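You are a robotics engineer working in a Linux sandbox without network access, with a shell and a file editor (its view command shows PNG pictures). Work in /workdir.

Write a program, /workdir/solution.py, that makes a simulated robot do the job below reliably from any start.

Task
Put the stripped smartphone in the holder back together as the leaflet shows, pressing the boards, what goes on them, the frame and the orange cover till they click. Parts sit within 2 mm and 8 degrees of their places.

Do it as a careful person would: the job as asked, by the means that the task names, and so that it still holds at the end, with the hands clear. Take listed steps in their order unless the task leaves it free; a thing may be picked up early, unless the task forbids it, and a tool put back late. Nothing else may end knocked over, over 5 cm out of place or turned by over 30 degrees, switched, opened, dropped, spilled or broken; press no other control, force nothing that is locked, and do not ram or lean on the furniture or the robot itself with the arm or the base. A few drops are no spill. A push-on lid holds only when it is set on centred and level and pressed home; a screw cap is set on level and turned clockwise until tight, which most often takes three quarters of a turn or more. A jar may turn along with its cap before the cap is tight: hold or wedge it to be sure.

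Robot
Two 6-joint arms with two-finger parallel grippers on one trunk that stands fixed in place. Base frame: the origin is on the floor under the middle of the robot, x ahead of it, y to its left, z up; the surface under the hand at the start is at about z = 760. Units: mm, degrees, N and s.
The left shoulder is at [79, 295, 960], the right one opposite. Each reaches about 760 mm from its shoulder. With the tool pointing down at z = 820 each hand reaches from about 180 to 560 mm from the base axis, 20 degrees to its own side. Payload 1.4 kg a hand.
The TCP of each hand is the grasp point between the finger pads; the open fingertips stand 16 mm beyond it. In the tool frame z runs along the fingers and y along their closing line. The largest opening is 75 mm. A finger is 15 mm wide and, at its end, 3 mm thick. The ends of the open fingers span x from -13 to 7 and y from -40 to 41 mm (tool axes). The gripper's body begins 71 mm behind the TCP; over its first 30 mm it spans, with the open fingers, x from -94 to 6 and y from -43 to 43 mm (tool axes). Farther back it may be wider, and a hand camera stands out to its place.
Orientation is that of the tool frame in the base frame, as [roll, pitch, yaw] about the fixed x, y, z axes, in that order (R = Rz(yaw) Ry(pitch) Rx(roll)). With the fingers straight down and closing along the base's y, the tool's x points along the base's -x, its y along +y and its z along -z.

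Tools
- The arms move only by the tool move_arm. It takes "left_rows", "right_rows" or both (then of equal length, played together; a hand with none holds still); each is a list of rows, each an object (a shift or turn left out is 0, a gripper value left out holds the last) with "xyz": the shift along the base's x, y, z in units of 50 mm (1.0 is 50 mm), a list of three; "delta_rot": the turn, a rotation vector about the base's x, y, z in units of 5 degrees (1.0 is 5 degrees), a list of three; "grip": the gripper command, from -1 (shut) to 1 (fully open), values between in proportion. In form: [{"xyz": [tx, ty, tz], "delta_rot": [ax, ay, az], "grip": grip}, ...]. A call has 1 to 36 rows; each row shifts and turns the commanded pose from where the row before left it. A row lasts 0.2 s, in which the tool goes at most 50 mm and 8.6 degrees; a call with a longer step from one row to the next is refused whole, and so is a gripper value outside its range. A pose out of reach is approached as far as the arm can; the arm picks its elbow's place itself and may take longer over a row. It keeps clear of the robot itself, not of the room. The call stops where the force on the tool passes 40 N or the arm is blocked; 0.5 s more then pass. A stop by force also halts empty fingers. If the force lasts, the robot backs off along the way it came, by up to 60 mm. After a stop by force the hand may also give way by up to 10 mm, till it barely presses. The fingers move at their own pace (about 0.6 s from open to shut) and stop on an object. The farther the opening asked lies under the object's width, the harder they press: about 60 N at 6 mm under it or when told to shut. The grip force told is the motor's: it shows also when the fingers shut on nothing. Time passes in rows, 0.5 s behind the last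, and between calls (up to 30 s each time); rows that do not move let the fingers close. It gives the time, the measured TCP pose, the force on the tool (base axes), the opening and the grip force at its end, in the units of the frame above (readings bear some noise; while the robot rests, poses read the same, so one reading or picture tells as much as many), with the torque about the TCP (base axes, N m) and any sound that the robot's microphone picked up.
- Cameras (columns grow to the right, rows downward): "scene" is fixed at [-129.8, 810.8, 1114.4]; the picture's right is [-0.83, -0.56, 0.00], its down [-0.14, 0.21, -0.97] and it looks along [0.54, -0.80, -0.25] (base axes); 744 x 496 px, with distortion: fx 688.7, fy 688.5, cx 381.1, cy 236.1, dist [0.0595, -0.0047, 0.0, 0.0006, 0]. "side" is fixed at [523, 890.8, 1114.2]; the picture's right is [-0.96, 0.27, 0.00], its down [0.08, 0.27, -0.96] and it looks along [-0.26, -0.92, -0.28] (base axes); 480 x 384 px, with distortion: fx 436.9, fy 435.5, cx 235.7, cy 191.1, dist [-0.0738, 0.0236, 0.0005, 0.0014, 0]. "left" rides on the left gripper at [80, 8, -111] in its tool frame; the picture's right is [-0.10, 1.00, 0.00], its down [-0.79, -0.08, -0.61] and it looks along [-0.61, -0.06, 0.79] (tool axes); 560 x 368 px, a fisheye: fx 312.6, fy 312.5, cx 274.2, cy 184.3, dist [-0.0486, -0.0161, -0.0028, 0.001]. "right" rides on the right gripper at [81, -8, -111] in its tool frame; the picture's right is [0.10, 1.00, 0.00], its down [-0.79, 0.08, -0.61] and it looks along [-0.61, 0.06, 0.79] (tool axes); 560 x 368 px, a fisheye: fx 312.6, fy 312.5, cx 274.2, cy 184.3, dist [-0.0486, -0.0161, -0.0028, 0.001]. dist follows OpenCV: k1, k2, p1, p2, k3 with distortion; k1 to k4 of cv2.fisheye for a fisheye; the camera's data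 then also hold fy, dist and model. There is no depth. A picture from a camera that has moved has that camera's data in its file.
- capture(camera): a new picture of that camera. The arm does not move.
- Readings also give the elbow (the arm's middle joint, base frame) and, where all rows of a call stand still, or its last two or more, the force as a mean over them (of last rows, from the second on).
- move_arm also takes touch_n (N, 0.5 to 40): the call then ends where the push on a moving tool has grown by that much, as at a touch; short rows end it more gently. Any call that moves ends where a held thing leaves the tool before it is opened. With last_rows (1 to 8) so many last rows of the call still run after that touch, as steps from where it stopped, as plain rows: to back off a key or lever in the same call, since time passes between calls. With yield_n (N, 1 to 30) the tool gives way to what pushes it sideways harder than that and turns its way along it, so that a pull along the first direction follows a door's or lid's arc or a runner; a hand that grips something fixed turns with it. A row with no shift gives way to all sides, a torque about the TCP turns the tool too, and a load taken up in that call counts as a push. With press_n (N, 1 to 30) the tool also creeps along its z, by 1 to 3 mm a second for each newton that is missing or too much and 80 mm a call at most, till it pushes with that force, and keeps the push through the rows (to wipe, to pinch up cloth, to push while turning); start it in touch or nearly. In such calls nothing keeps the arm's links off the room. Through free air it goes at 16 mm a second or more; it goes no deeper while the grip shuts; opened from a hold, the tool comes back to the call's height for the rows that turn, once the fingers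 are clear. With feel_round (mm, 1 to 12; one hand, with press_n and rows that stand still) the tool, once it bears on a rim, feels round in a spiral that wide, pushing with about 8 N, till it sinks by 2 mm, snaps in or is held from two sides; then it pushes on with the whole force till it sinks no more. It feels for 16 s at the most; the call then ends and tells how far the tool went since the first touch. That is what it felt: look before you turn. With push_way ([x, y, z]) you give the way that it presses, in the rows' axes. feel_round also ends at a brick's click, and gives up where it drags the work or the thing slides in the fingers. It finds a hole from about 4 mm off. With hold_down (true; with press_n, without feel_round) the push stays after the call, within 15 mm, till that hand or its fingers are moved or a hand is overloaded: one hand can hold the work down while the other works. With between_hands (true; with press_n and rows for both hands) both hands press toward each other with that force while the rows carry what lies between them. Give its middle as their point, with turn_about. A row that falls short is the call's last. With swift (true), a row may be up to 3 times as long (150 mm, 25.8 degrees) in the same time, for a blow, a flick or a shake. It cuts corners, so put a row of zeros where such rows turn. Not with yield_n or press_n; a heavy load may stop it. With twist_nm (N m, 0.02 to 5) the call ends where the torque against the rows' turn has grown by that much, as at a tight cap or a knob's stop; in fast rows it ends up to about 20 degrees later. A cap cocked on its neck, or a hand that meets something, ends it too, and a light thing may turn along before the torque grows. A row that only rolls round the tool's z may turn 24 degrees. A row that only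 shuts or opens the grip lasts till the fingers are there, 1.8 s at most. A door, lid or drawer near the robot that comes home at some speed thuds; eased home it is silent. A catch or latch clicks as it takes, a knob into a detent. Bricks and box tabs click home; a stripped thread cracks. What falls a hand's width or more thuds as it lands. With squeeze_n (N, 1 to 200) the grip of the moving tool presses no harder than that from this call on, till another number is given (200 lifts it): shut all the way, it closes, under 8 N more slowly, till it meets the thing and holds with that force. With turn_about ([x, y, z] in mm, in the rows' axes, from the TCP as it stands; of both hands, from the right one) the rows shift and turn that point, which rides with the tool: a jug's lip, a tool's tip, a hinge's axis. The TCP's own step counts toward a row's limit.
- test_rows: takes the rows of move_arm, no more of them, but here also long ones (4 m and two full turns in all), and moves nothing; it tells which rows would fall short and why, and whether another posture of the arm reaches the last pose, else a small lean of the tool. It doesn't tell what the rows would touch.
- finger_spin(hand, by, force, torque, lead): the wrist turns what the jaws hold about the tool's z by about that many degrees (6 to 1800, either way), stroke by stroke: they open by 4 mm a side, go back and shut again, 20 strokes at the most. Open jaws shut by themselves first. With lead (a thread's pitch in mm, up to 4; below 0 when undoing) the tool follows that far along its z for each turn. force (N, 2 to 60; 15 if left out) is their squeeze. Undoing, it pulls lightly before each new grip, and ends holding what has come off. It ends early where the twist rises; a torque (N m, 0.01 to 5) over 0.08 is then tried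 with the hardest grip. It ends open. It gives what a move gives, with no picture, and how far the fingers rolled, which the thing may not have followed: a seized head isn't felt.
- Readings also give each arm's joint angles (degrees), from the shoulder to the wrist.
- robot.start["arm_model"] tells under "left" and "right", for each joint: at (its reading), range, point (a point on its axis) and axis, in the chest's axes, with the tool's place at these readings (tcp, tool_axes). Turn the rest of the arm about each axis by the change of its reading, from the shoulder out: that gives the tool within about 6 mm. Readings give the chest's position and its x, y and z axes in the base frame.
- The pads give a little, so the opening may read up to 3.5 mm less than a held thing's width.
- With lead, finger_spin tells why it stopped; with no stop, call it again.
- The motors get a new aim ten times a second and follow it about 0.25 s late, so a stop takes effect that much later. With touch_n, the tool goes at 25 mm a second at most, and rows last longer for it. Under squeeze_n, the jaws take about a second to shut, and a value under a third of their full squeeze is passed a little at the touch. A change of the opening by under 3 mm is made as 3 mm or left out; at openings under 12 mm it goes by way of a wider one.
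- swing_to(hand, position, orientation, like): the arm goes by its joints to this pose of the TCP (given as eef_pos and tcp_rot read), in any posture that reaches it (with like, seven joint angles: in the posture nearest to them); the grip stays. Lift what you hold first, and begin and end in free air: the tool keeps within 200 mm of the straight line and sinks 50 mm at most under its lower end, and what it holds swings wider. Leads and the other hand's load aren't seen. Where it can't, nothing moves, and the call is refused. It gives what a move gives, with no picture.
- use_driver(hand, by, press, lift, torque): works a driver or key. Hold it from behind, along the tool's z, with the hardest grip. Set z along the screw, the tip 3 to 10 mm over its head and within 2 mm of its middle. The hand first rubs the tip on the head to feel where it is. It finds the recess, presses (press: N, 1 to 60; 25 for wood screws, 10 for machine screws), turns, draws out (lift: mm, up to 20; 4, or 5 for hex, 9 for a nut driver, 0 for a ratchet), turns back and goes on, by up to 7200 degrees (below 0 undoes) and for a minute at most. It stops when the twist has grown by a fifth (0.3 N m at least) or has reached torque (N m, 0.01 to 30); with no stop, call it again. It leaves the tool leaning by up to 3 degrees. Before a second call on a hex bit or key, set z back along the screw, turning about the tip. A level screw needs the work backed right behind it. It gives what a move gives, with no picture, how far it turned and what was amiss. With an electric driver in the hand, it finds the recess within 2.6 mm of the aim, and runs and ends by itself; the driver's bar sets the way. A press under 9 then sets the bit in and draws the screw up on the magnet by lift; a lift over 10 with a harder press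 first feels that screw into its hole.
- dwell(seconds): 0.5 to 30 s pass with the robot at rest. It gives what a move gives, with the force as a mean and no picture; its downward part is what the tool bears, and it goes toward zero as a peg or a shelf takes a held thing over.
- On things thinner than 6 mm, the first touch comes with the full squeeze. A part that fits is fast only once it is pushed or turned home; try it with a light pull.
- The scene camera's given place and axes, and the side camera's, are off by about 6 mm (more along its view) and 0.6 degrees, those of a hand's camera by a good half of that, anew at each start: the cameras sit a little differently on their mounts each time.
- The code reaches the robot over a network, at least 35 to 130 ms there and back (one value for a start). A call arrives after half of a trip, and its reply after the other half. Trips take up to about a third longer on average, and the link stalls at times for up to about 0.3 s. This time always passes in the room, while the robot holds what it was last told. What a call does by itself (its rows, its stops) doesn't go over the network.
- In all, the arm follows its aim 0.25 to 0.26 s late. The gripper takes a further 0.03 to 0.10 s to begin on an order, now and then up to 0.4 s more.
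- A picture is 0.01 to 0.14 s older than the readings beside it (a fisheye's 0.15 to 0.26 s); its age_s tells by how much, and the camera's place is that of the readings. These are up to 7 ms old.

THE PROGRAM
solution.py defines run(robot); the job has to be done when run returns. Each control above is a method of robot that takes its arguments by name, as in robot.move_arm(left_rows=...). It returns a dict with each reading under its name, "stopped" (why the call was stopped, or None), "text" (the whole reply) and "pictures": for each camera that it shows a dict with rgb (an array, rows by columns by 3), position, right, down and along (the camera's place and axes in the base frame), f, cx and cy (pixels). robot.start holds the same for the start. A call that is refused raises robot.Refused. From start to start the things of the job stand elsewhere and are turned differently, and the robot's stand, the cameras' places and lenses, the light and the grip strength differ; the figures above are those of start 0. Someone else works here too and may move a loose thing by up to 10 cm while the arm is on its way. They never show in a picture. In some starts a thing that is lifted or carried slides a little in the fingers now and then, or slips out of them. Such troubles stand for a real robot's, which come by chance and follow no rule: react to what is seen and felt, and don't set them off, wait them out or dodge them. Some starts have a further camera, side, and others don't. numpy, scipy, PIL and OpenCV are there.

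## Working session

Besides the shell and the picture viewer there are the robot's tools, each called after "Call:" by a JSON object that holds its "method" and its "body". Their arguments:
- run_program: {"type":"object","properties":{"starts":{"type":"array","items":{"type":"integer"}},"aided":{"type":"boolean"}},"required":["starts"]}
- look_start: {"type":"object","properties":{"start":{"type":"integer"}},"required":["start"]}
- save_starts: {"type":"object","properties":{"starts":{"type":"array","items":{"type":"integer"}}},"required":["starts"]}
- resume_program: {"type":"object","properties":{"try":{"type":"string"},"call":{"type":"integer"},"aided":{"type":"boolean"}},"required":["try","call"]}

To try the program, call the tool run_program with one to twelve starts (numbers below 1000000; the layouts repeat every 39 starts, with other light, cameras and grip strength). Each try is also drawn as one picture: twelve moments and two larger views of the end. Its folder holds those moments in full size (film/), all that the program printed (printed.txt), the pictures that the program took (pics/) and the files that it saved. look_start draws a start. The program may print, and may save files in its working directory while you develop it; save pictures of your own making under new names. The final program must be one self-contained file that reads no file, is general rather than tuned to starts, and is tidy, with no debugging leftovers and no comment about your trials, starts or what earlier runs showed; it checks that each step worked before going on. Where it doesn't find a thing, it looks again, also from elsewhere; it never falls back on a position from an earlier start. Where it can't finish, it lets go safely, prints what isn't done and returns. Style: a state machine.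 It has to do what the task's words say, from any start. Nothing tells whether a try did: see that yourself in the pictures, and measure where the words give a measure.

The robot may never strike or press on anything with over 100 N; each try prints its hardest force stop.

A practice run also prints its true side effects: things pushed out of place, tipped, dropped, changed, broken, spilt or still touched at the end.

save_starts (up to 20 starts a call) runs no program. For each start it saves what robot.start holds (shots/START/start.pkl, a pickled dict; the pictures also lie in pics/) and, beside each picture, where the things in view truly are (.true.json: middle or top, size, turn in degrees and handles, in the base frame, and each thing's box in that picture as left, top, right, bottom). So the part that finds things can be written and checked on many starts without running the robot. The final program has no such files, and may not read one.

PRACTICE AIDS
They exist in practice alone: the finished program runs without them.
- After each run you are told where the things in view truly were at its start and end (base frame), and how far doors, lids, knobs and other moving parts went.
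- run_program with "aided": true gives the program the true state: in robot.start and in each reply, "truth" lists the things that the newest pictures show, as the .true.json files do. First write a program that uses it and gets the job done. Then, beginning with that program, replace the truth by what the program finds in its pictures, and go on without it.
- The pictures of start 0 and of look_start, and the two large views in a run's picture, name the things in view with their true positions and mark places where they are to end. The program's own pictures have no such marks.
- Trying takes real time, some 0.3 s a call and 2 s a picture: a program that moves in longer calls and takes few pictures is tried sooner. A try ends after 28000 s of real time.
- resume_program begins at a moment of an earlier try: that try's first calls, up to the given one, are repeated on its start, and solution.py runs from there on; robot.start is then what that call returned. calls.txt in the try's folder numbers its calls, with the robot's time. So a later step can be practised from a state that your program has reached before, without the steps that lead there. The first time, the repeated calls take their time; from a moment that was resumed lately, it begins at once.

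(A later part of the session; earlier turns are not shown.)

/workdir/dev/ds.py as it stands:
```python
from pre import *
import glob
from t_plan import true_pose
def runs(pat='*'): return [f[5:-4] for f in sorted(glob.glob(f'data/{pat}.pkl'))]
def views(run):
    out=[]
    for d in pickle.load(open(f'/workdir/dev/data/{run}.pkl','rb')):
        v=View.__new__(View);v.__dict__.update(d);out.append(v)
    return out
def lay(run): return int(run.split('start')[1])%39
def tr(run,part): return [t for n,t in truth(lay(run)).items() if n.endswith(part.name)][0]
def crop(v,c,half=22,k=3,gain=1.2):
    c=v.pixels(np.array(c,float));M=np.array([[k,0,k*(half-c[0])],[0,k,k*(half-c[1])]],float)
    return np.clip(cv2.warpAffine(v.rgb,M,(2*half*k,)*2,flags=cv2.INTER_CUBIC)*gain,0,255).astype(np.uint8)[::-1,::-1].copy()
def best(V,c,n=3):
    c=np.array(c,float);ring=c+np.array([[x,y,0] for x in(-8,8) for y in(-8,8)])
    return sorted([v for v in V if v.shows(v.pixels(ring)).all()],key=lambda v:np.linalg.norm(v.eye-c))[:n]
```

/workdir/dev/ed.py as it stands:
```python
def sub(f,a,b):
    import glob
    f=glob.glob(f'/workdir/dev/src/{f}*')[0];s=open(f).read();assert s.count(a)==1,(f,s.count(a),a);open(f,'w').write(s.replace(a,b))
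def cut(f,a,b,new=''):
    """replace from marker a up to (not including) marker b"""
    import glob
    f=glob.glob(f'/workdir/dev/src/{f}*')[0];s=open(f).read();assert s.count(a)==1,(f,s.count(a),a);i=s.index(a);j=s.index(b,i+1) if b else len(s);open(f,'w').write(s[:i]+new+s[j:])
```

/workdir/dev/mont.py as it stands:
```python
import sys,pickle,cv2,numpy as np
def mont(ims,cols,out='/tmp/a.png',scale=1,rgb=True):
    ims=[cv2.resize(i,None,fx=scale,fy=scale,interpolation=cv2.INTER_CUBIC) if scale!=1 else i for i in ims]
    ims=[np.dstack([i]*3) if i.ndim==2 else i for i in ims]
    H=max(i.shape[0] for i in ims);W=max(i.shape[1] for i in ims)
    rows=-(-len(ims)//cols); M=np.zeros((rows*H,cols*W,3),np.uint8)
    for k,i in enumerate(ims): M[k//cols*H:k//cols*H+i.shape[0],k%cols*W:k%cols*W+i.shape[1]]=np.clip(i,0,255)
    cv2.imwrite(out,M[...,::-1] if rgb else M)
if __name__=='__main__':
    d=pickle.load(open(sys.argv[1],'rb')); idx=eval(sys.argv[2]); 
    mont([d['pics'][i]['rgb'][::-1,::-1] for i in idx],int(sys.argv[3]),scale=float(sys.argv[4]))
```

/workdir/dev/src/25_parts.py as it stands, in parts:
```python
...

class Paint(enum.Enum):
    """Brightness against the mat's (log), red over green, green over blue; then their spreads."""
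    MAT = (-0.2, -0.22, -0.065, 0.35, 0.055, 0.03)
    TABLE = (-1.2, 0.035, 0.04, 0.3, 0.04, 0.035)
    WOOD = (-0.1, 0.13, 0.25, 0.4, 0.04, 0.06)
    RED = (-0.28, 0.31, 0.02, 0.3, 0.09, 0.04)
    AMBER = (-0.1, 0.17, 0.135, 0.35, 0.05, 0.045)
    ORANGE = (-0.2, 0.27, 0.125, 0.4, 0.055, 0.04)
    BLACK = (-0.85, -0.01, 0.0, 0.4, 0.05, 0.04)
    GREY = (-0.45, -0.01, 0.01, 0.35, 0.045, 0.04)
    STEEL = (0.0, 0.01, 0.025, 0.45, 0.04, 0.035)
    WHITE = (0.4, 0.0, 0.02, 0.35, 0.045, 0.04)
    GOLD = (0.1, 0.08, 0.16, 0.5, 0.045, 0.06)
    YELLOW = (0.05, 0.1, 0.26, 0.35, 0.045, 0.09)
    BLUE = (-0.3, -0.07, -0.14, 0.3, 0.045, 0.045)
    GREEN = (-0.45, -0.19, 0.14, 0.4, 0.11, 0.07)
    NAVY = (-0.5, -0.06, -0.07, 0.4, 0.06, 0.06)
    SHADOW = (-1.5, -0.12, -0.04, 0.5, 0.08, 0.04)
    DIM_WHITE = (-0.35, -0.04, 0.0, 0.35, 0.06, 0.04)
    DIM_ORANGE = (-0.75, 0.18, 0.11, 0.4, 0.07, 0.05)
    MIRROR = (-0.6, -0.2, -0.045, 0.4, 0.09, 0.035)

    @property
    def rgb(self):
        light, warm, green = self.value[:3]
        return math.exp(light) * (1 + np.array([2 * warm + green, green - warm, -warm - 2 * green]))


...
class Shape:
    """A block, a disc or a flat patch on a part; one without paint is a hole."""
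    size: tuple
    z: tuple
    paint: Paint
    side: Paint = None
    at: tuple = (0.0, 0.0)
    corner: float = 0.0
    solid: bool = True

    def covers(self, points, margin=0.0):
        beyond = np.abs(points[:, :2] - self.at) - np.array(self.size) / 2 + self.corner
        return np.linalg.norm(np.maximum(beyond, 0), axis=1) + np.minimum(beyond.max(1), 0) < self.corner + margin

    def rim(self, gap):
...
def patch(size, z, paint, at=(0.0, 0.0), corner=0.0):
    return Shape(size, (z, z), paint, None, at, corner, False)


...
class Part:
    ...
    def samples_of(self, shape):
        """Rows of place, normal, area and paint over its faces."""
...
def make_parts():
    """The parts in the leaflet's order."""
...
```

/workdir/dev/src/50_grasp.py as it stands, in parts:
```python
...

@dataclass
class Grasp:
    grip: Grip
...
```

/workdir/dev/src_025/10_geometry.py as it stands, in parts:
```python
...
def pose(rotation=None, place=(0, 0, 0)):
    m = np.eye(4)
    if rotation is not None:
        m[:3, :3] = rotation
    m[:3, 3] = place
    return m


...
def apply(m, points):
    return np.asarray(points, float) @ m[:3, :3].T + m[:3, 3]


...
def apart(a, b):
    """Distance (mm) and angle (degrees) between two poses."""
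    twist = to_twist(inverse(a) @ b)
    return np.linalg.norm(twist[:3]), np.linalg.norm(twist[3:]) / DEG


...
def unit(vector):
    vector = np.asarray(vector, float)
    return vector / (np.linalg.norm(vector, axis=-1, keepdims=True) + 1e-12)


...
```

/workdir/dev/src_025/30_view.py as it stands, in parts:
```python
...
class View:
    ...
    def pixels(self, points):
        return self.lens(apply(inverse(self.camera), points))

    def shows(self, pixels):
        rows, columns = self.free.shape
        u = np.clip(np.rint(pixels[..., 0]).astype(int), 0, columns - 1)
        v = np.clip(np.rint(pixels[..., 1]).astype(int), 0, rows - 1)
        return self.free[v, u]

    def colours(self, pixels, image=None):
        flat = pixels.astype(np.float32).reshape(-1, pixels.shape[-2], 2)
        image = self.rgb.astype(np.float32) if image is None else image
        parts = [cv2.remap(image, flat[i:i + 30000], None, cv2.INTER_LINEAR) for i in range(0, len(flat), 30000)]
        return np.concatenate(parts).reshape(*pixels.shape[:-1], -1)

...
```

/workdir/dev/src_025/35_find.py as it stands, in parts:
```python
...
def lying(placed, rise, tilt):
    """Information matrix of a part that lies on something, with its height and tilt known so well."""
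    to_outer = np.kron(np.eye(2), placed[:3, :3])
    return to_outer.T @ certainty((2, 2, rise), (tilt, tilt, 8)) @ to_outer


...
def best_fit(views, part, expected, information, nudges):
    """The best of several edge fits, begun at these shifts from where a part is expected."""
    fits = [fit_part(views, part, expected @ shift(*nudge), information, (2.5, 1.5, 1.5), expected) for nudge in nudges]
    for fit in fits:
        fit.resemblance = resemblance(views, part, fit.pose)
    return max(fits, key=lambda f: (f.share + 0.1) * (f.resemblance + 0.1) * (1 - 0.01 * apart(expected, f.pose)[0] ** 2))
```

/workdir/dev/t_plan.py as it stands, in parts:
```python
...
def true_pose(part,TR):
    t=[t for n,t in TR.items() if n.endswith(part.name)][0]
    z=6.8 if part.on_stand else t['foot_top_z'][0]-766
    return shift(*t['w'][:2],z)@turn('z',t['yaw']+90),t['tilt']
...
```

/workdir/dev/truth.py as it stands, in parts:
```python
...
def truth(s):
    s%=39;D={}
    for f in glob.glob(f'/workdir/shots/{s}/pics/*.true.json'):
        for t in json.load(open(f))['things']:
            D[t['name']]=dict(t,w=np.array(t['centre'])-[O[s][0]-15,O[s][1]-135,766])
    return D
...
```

View /tmp/a.png

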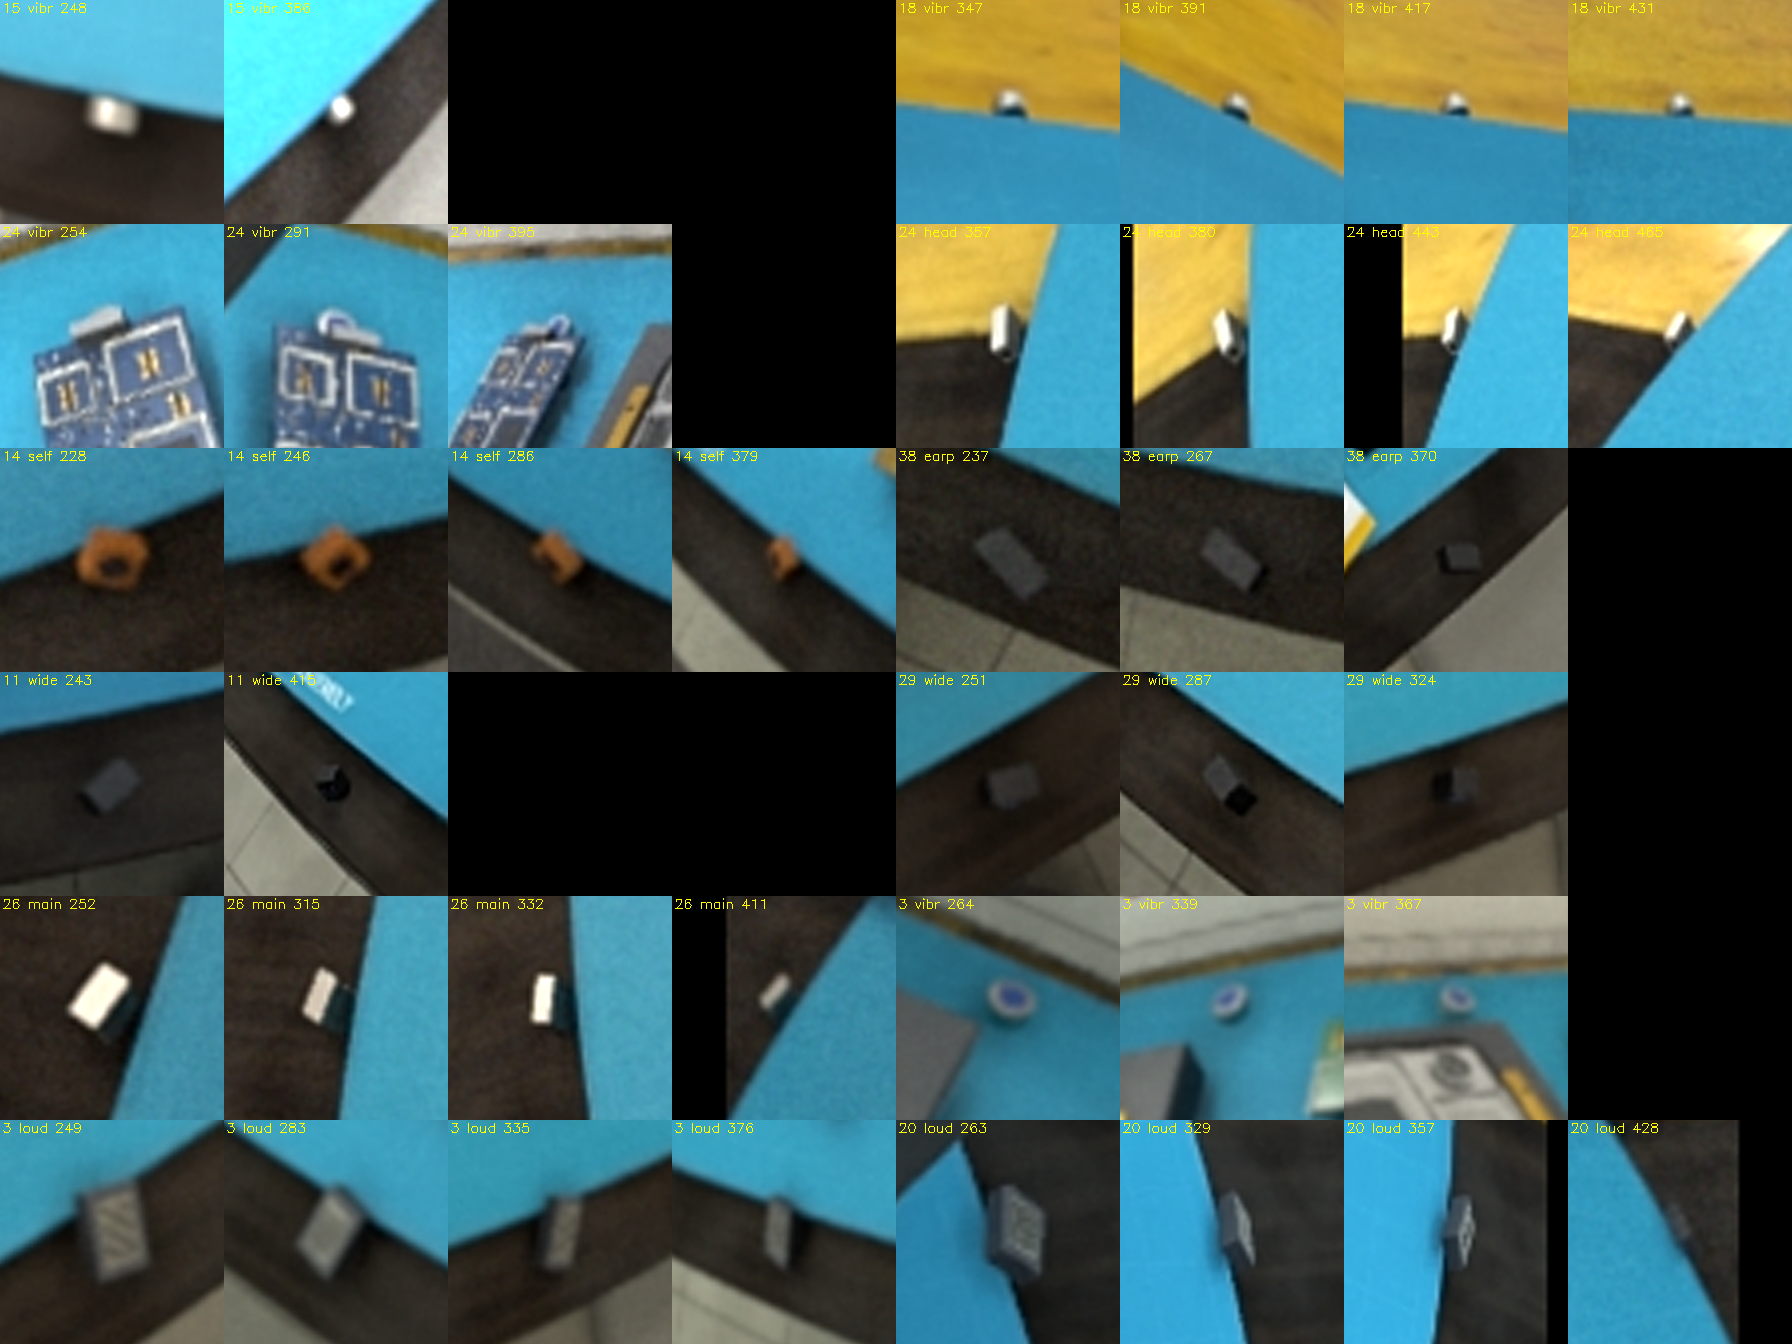

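```bash
cd /workdir/dev; cat > colstat.py <<'E'
"""gather tints at the samples of upright parts in survey views -> col.pkl"""
from ds import *
parts=make_parts();D={}
for run in runs():
    V=views(run);TR=truth(lay(run))
    for p in parts:
        q,tilt=true_pose(p,TR)
        if tilt>2: continue
        if not p.on_stand: q[2,3]=0 if q[2,3]>-3 else -6
        m=apply(q,p.middle)
        for v in best(V,m,3):
            dist=np.linalg.norm(v.eye-m)
            if dist>340: continue
            f=best_fit([v],p,q,lying(q,.03,.05),.6*NUDGES[:5])
            if f.share<.35 or apart(q,f.pose)[0]>3: continue
            for k,s in enumerate(p.shapes):
                if not s.paint: continue
                R=np.vstack(list(p.samples_of(s)))
                if not len(R): continue
                pts=apply(f.pose,R[:,:3]);n=R[:,3:6]@f.pose[:3,:3].T;px=v.pixels(pts);c=(unit(v.eye-pts)*n).sum(1)
                ok=v.shows(px)&(c>.3);t=v.colours(px[None],v.tints)[0]
                for side in(0,1):
                    sel=ok&((n[:,2]<.5)==side)
                    if sel.any(): D.setdefault((p.name,k,side,(s.side if side else s.paint).name),[]).append(np.c_[t[sel],np.full(sel.sum(),dist),np.full(sel.sum(),q[2,3])])
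pickle.dump(D,open('col.pkl','wb'))
for k,L in D.items():
    A=np.vstack(L);med=np.median(A[:,:3],0);sp=(np.percentile(A[:,:3],90,0)-np.percentile(A[:,:3],10,0))/2.56
    M=np.array([a[:,:3].mean(0) for a in L]);print(*k,len(L),np.round(med,3).tolist(),np.round(sp,3).tolist(),'between',np.round(M.std(0),3).tolist())
E
time python colstat.py
```

```text
headphone module 0 0 WHITE 149 [0.268, 0.011, 0.039] [0.086, 0.024, 0.022] between [0.059, 0.012, 0.009]
headphone module 1 0 GOLD 149 [0.26, 0.032, 0.07] [0.118, 0.017, 0.02] between [0.114, 0.017, 0.017]
headphone module 2 0 GOLD 149 [0.259, 0.034, 0.073] [0.117, 0.015, 0.019] between [0.115, 0.015, 0.016]
headphone module 3 0 GOLD 149 [0.267, 0.032, 0.071] [0.119, 0.016, 0.02] between [0.115, 0.015, 0.017]
headphone module 0 1 DIM_WHITE 107 [-0.571, -0.064, -0.009] [0.27, 0.051, 0.026] between [0.225, 0.036, 0.017]
selfie camera 0 0 AMBER 149 [-0.173, 0.107, 0.078] [0.13, 0.053, 0.037] between [0.087, 0.028, 0.02]
selfie camera 0 1 DIM_ORANGE 105 [-0.788, 0.04, 0.048] [0.234, 0.092, 0.061] between [0.213, 0.048, 0.038]
selfie camera 1 0 BLACK 149 [-0.552, 0.11, 0.072] [0.228, 0.046, 0.034] between [0.158, 0.025, 0.017]
earpiece 0 0 BLACK 149 [-0.623, 0.068, -0.024] [0.233, 0.088, 0.018] between [0.091, 0.03, 0.009]
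earpiece 1 0 RED 149 [-0.33, 0.263, 0.007] [0.093, 0.062, 0.009] between [0.056, 0.031, 0.005]
earpiece 0 1 SHADOW 122 [-1.373, -0.175, -0.072] [0.364, 0.091, 0.023] between [0.218, 0.036, 0.017]
vibration motor 0 0 WHITE 154 [0.196, -0.025, -0.011] [0.153, 0.021, 0.014] between [0.109, 0.013, 0.009]
vibration motor 0 1 MIRROR 114 [-0.584, -0.147, -0.035] [0.21, 0.065, 0.022] between [0.171, 0.048, 0.02]
vibration motor 1 0 BLUE 154 [-0.182, -0.043, -0.09] [0.183, 0.023, 0.047] between [0.079, 0.01, 0.017]
charging board 0 0 GREEN 153 [-0.284, -0.07, 0.07] [0.287, 0.059, 0.037] between [0.187, 0.031, 0.021]
charging board 0 1 SHADOW 153 [-0.757, -0.127, 0.007] [0.366, 0.061, 0.025] between [0.237, 0.043, 0.009]
charging board 1 0 WHITE 153 [-0.02, -0.042, 0.043] [0.158, 0.023, 0.019] between [0.102, 0.015, 0.011]
charging board 2 0 GREEN 153 [-0.281, -0.083, 0.076] [0.255, 0.05, 0.035] between [0.231, 0.042, 0.031]
charging board 3 0 WHITE 153 [0.341, -0.004, 0.02] [0.16, 0.022, 0.012] between [0.104, 0.011, 0.007]
logic board 0 0 NAVY 167 [-0.171, -0.02, -0.025] [0.263, 0.024, 0.028] between [0.172, 0.015, 0.015]
logic board 0 1 SHADOW 167 [-0.659, -0.099, -0.068] [0.322, 0.054, 0.03] between [0.184, 0.03, 0.017]
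logic board 1 0 WHITE 167 [-0.032, -0.012, -0.012] [0.151, 0.016, 0.015] between [0.091, 0.012, 0.008]
logic board 2 0 NAVY 167 [-0.238, -0.023, -0.033] [0.202, 0.029, 0.039] between [0.161, 0.017, 0.02]
logic board 3 0 WHITE 167 [-0.009, -0.009, -0.01] [0.233, 0.015, 0.016] between [0.172, 0.012, 0.01]
logic board 4 0 NAVY 167 [-0.308, -0.009, -0.011] [0.294, 0.016, 0.018] between [0.183, 0.012, 0.012]
logic board 5 0 WHITE 167 [-0.017, -0.011, -0.009] [0.134, 0.018, 0.011] between [0.085, 0.01, 0.007]
logic board 6 0 NAVY 167 [-0.192, -0.007, -0.008] [0.202, 0.023, 0.033] between [0.153, 0.011, 0.015]
logic board 7 0 WHITE 167 [0.034, -0.011, -0.007] [0.167, 0.019, 0.012] between [0.122, 0.011, 0.008]
logic board 8 0 NAVY 167 [-0.149, -0.01, -0.012] [0.311, 0.026, 0.038] between [0.266, 0.016, 0.021]
logic board 9 0 STEEL 167 [0.115, -0.002, -0.001] [0.114, 0.009, 0.006] between [0.091, 0.008, 0.004]
logic board 10 0 STEEL 156 [0.049, -0.024, -0.008] [0.109, 0.03, 0.012] between [0.068, 0.017, 0.007]
sim reader 0 0 WHITE 168 [0.369, 0.004, 0.011] [0.066, 0.033, 0.007] between [0.065, 0.011, 0.007]
sim reader 1 0 RED 168 [-0.087, 0.182, 0.05] [0.129, 0.05, 0.032] between [0.082, 0.041, 0.009]
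sim reader 2 0 GOLD 168 [-0.053, 0.146, 0.142] [0.217, 0.043, 0.032] between [0.2, 0.041, 0.015]
sim reader 0 1 DIM_WHITE 134 [-0.291, -0.054, -0.014] [0.22, 0.029, 0.013] between [0.144, 0.013, 0.009]
shield can 0 0 GOLD 168 [0.056, 0.054, 0.157] [0.215, 0.031, 0.032] between [0.2, 0.021, 0.019]
shield can 0 1 GREEN 107 [-0.782, -0.121, 0.115] [0.209, 0.065, 0.052] between [0.109, 0.035, 0.017]
loudspeaker 0 0 GREY 142 [-0.368, -0.024, -0.007] [0.142, 0.037, 0.02] between [0.062, 0.01, 0.008]
loudspeaker 0 1 SHADOW 110 [-1.061, -0.125, -0.053] [0.332, 0.067, 0.023] between [0.26, 0.038, 0.014]
loudspeaker 1 0 STEEL 142 [-0.176, 0.011, 0.026] [0.103, 0.011, 0.009] between [0.073, 0.011, 0.01]
battery 0 0 WHITE 155 [0.41, -0.005, 0.008] [0.139, 0.009, 0.004] between [0.081, 0.01, 0.01]
battery 1 0 YELLOW 155 [0.052, 0.058, 0.182] [0.094, 0.027, 0.062] between [0.075, 0.024, 0.039]
battery 0 1 DIM_WHITE 70 [-0.387, -0.066, -0.019] [0.209, 0.036, 0.028] between [0.179, 0.028, 0.065]
connector clip 0 0 STEEL 171 [-0.048, 0.009, 0.025] [0.144, 0.017, 0.01] between [0.132, 0.009, 0.004]
connector clip 1 0 STEEL 171 [-0.076, 0.003, 0.021] [0.151, 0.021, 0.011] between [0.125, 0.009, 0.004]
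connector clip 2 0 STEEL 171 [-0.064, -0.001, 0.019] [0.141, 0.029, 0.015] between [0.115, 0.011, 0.004]
connector clip 3 0 BLACK 170 [-0.391, 0.015, 0.031] [0.17, 0.011, 0.008] between [0.154, 0.011, 0.007]
connector clip 4 0 BLACK 171 [-0.357, 0.014, 0.03] [0.179, 0.011, 0.007] between [0.158, 0.011, 0.007]
connector clip 2 1 MIRROR 134 [-0.292, -0.002, 0.021] [0.193, 0.063, 0.03] between [0.188, 0.052, 0.02]
connector clip 1 1 MIRROR 97 [-0.67, -0.131, -0.033] [0.172, 0.049, 0.019] between [0.119, 0.026, 0.007]
rear cover 0 0 ORANGE 113 [-0.101, 0.275, 0.134] [0.068, 0.023, 0.013] between [0.037, 0.036, 0.011]
rear cover 0 1 DIM_ORANGE 102 [-0.954, 0.222, 0.106] [0.166, 0.064, 0.034] between [0.149, 0.034, 0.017]
rear cover 1 0 BLACK 110 [-0.745, 0.014, 0.013] [0.117, 0.056, 0.024] between [0.121, 0.023, 0.012]
wide camera 0 0 BLACK 145 [-0.667, -0.053, -0.051] [0.206, 0.045, 0.031] between [0.115, 0.02, 0.016]
wide camera 0 1 SHADOW 110 [-1.461, -0.188, -0.076] [0.343, 0.055, 0.025] between [0.233, 0.033, 0.021]
wide camera 1 0 BLUE 145 [-0.38, -0.041, -0.099] [0.18, 0.019, 0.026] between [0.137, 0.015, 0.019]
wide camera 2 0 BLACK 145 [-0.431, -0.043, -0.113] [0.309, 0.022, 0.041] between [0.243, 0.019, 0.035]
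main camera 0 0 WHITE 157 [0.28, -0.014, 0.009] [0.183, 0.019, 0.011] between [0.158, 0.013, 0.008]
main camera 1 0 BLACK 157 [-0.491, 0.001, 0.009] [0.349, 0.012, 0.01] between [0.166, 0.01, 0.005]
main camera 0 1 MIRROR 109 [-0.658, -0.184, -0.042] [0.186, 0.06, 0.021] between [0.159, 0.049, 0.019]
link strip 0 0 AMBER 113 [-0.049, 0.147, 0.115] [0.125, 0.049, 0.042] between [0.114, 0.04, 0.032]
link strip 1 0 WHITE 109 [0.294, 0.008, 0.022] [0.181, 0.024, 0.017] between [0.153, 0.016, 0.016]
link strip 2 0 WHITE 108 [0.275, 0.006, 0.021] [0.168, 0.023, 0.015] between [0.139, 0.013, 0.013]
link strip 1 1 SHADOW 74 [-0.606, 0.013, 0.02] [0.579, 0.133, 0.082] between [0.514, 0.109, 0.068]
link strip 2 1 SHADOW 72 [-0.464, -0.004, 0.015] [0.562, 0.135, 0.071] between [0.499, 0.105, 0.063]
mid frame 0 0 GREY 143 [-0.36, -0.003, -0.007] [0.125, 0.009, 0.006] between [0.095, 0.007, 0.005]
mid frame 2 0 WHITE 142 [0.528, 0.003, 0.013] [0.069, 0.007, 0.004] between [0.06, 0.006, 0.003]
mid frame 0 1 SHADOW 102 [-1.387, -0.162, -0.075] [0.204, 0.055, 0.02] between [0.173, 0.031, 0.012]
real	2m36.957s
user	2m33.152s
sys	0m3.687s
```

```bash
cd /workdir/dev; cp -r src src_026; cat > /tmp/e1.py <<'E'
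from ed import *
cut('25','class Paint(enum.Enum):','@dataclass\nclass Shape:','''class Paint(enum.Enum):
    """Red, green and blue in the light from above, with the mat as the standard; then how much it shines."""
    RED = (1.2, 0.45, 0.42, 0)
    AMBER = (1.45, 0.82, 0.42, 0)
    ORANGE = (1.55, 0.7, 0.33, 0)
    YELLOW = (1.5, 1.2, 0.4, 0)
    GREEN = (0.5, 0.8, 0.55, 0.3)
    BLUE = (0.45, 0.62, 1.0, 0.3)
    NAVY = (0.6, 0.68, 0.8, 0.3)
    BLACK = (0.42, 0.42, 0.43, 0)
    GLASS = (0.4, 0.4, 0.4, 0.5)
    GREY = (0.68, 0.69, 0.71, 0)
    WHITE = (1.45, 1.46, 1.43, 0)
    STEEL = (0.98, 0.95, 0.9, 0.7)
    SILVER = (1.35, 1.35, 1.3, 1)
    GOLD = (1.35, 1.15, 0.6, 1)


''')
sub('25','''    paint: Paint
    side: Paint = None
''','''    paint: Paint
''')
sub('25','Shape(size, (z, z), paint, None, at, corner, False)','Shape(size, (z, z), paint, at, corner, False)')
sub('25','''    def covers(self, points, margin=0.0):''','''    stands: bool = False

    def covers(self, points, margin=0.0):''')
E
cat ed.py; grep -n "\.side\b\|samples\|PAINTS\|TINTS\|likeness\|Paint\." src/*.py | grep -v "^src/25" | cut -c1-150
```

```text
def sub(f,a,b):
    import glob
    f=glob.glob(f'/workdir/dev/src/{f}*')[0];s=open(f).read();assert s.count(a)==1,(f,s.count(a),a);open(f,'w').write(s.replace(a,b))
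def cut(f,a,b,new=''):
    """replace from marker a up to (not including) marker b"""
    import glob
    f=glob.glob(f'/workdir/dev/src/{f}*')[0];s=open(f).read();assert s.count(a)==1,(f,s.count(a),a);i=s.index(a);j=s.index(b,i+1) if b else len(s);open(f,'w').write(s[:i]+new+s[j:])
src/35_find.py:15:def likeness(tint, paint):
src/35_find.py:17:    return np.exp(-0.5 * (((tint - TINTS[paint, 0]) / TINTS[paint, 1]) ** 2).sum(-1))
src/35_find.py:33:        mat, table, wood = (likeness(self.tint, PAINTS.index(p)) for p in (Paint.MAT, Paint.TABLE, Paint.WOOD))
src/35_find.py:53:            self.layers[paint] = self.seen * np.log((likeness(self.tint, paint) + 0.015) / (self.plain + 0.04))
src/35_find.py:58:        paints, layer = np.unique(part.samples[:, 7].astype(int), return_inverse=True)
src/35_find.py:62:            points, normals = apply(placed, part.samples[:, :3]), part.samples[:, 3:6] @ placed[:3, :3].T
src/35_find.py:64:            areas = part.samples[:, 6] * (sight * normals).sum(1) / sight[:, 2] * np.where(normals[:, 2] > 0.5, 1, 0.5)
src/35_find.py:65:            facing = areas > 0.1 * part.samples[:, 6]
src/35_find.py:92:        best = np.max([self.layers[paint] for paint in set(part.samples[:, 7].astype(int))], axis=0)
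src/35_find.py:192:        chart = Chart(views, {int(paint) for part in missing for paint in part.samples[:, 7]}, hidden)
src/35_find.py:238:    points, normals = apply(placed, part.samples[:, :3]), part.samples[:, 3:6] @ placed[:3, :3].T
src/35_find.py:242:        areas = part.samples[:, 6] * np.maximum((unit(view.eye - points) * normals).sum(1), 0) * view.shows(pixels)
src/35_find.py:243:        areas *= np.where(part.samples[:, 5] > 0.5, 1, 0.3)
src/35_find.py:244:        total += likeness(view.colours(pixels[None], view.tints)[0], part.samples[:, 7].astype(int)) ** 0.3 @ areas
src/40_arm.py:89:        self.side = 1 if name == "left" else -1
src/40_arm.py:105:        self.rest = self.chain.solve(hand_pose((270, 340 * self.side, 1000), 10 * self.side), self.q)
src/70_job.py:134:            postures = (arm.reach(hand_pose((x, y * arm.side, 100), bearing * arm.side, lean + more)) for more in (0, 10, 20, 30))
```

```bash
cd /workdir/dev; python - <<'E'
from ds import *
from mont import mont
V=views('026_start24')
mont([v.rgb[::-1,::-1] for v in V[:9]],3,out='/tmp/b.png')
ims=[]
parts=make_parts()
for run in ['026_start11','024_start13','023_start55']:
  V=views(run)
  for p in parts:
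    if p.radius<20:
        t=tr(run,p);B=best(V,t['w'],1)
        ims.append(crop(B[0],t['w'],22,4,1.1))
mont(ims,11)
E
```

```text
(no output)
```

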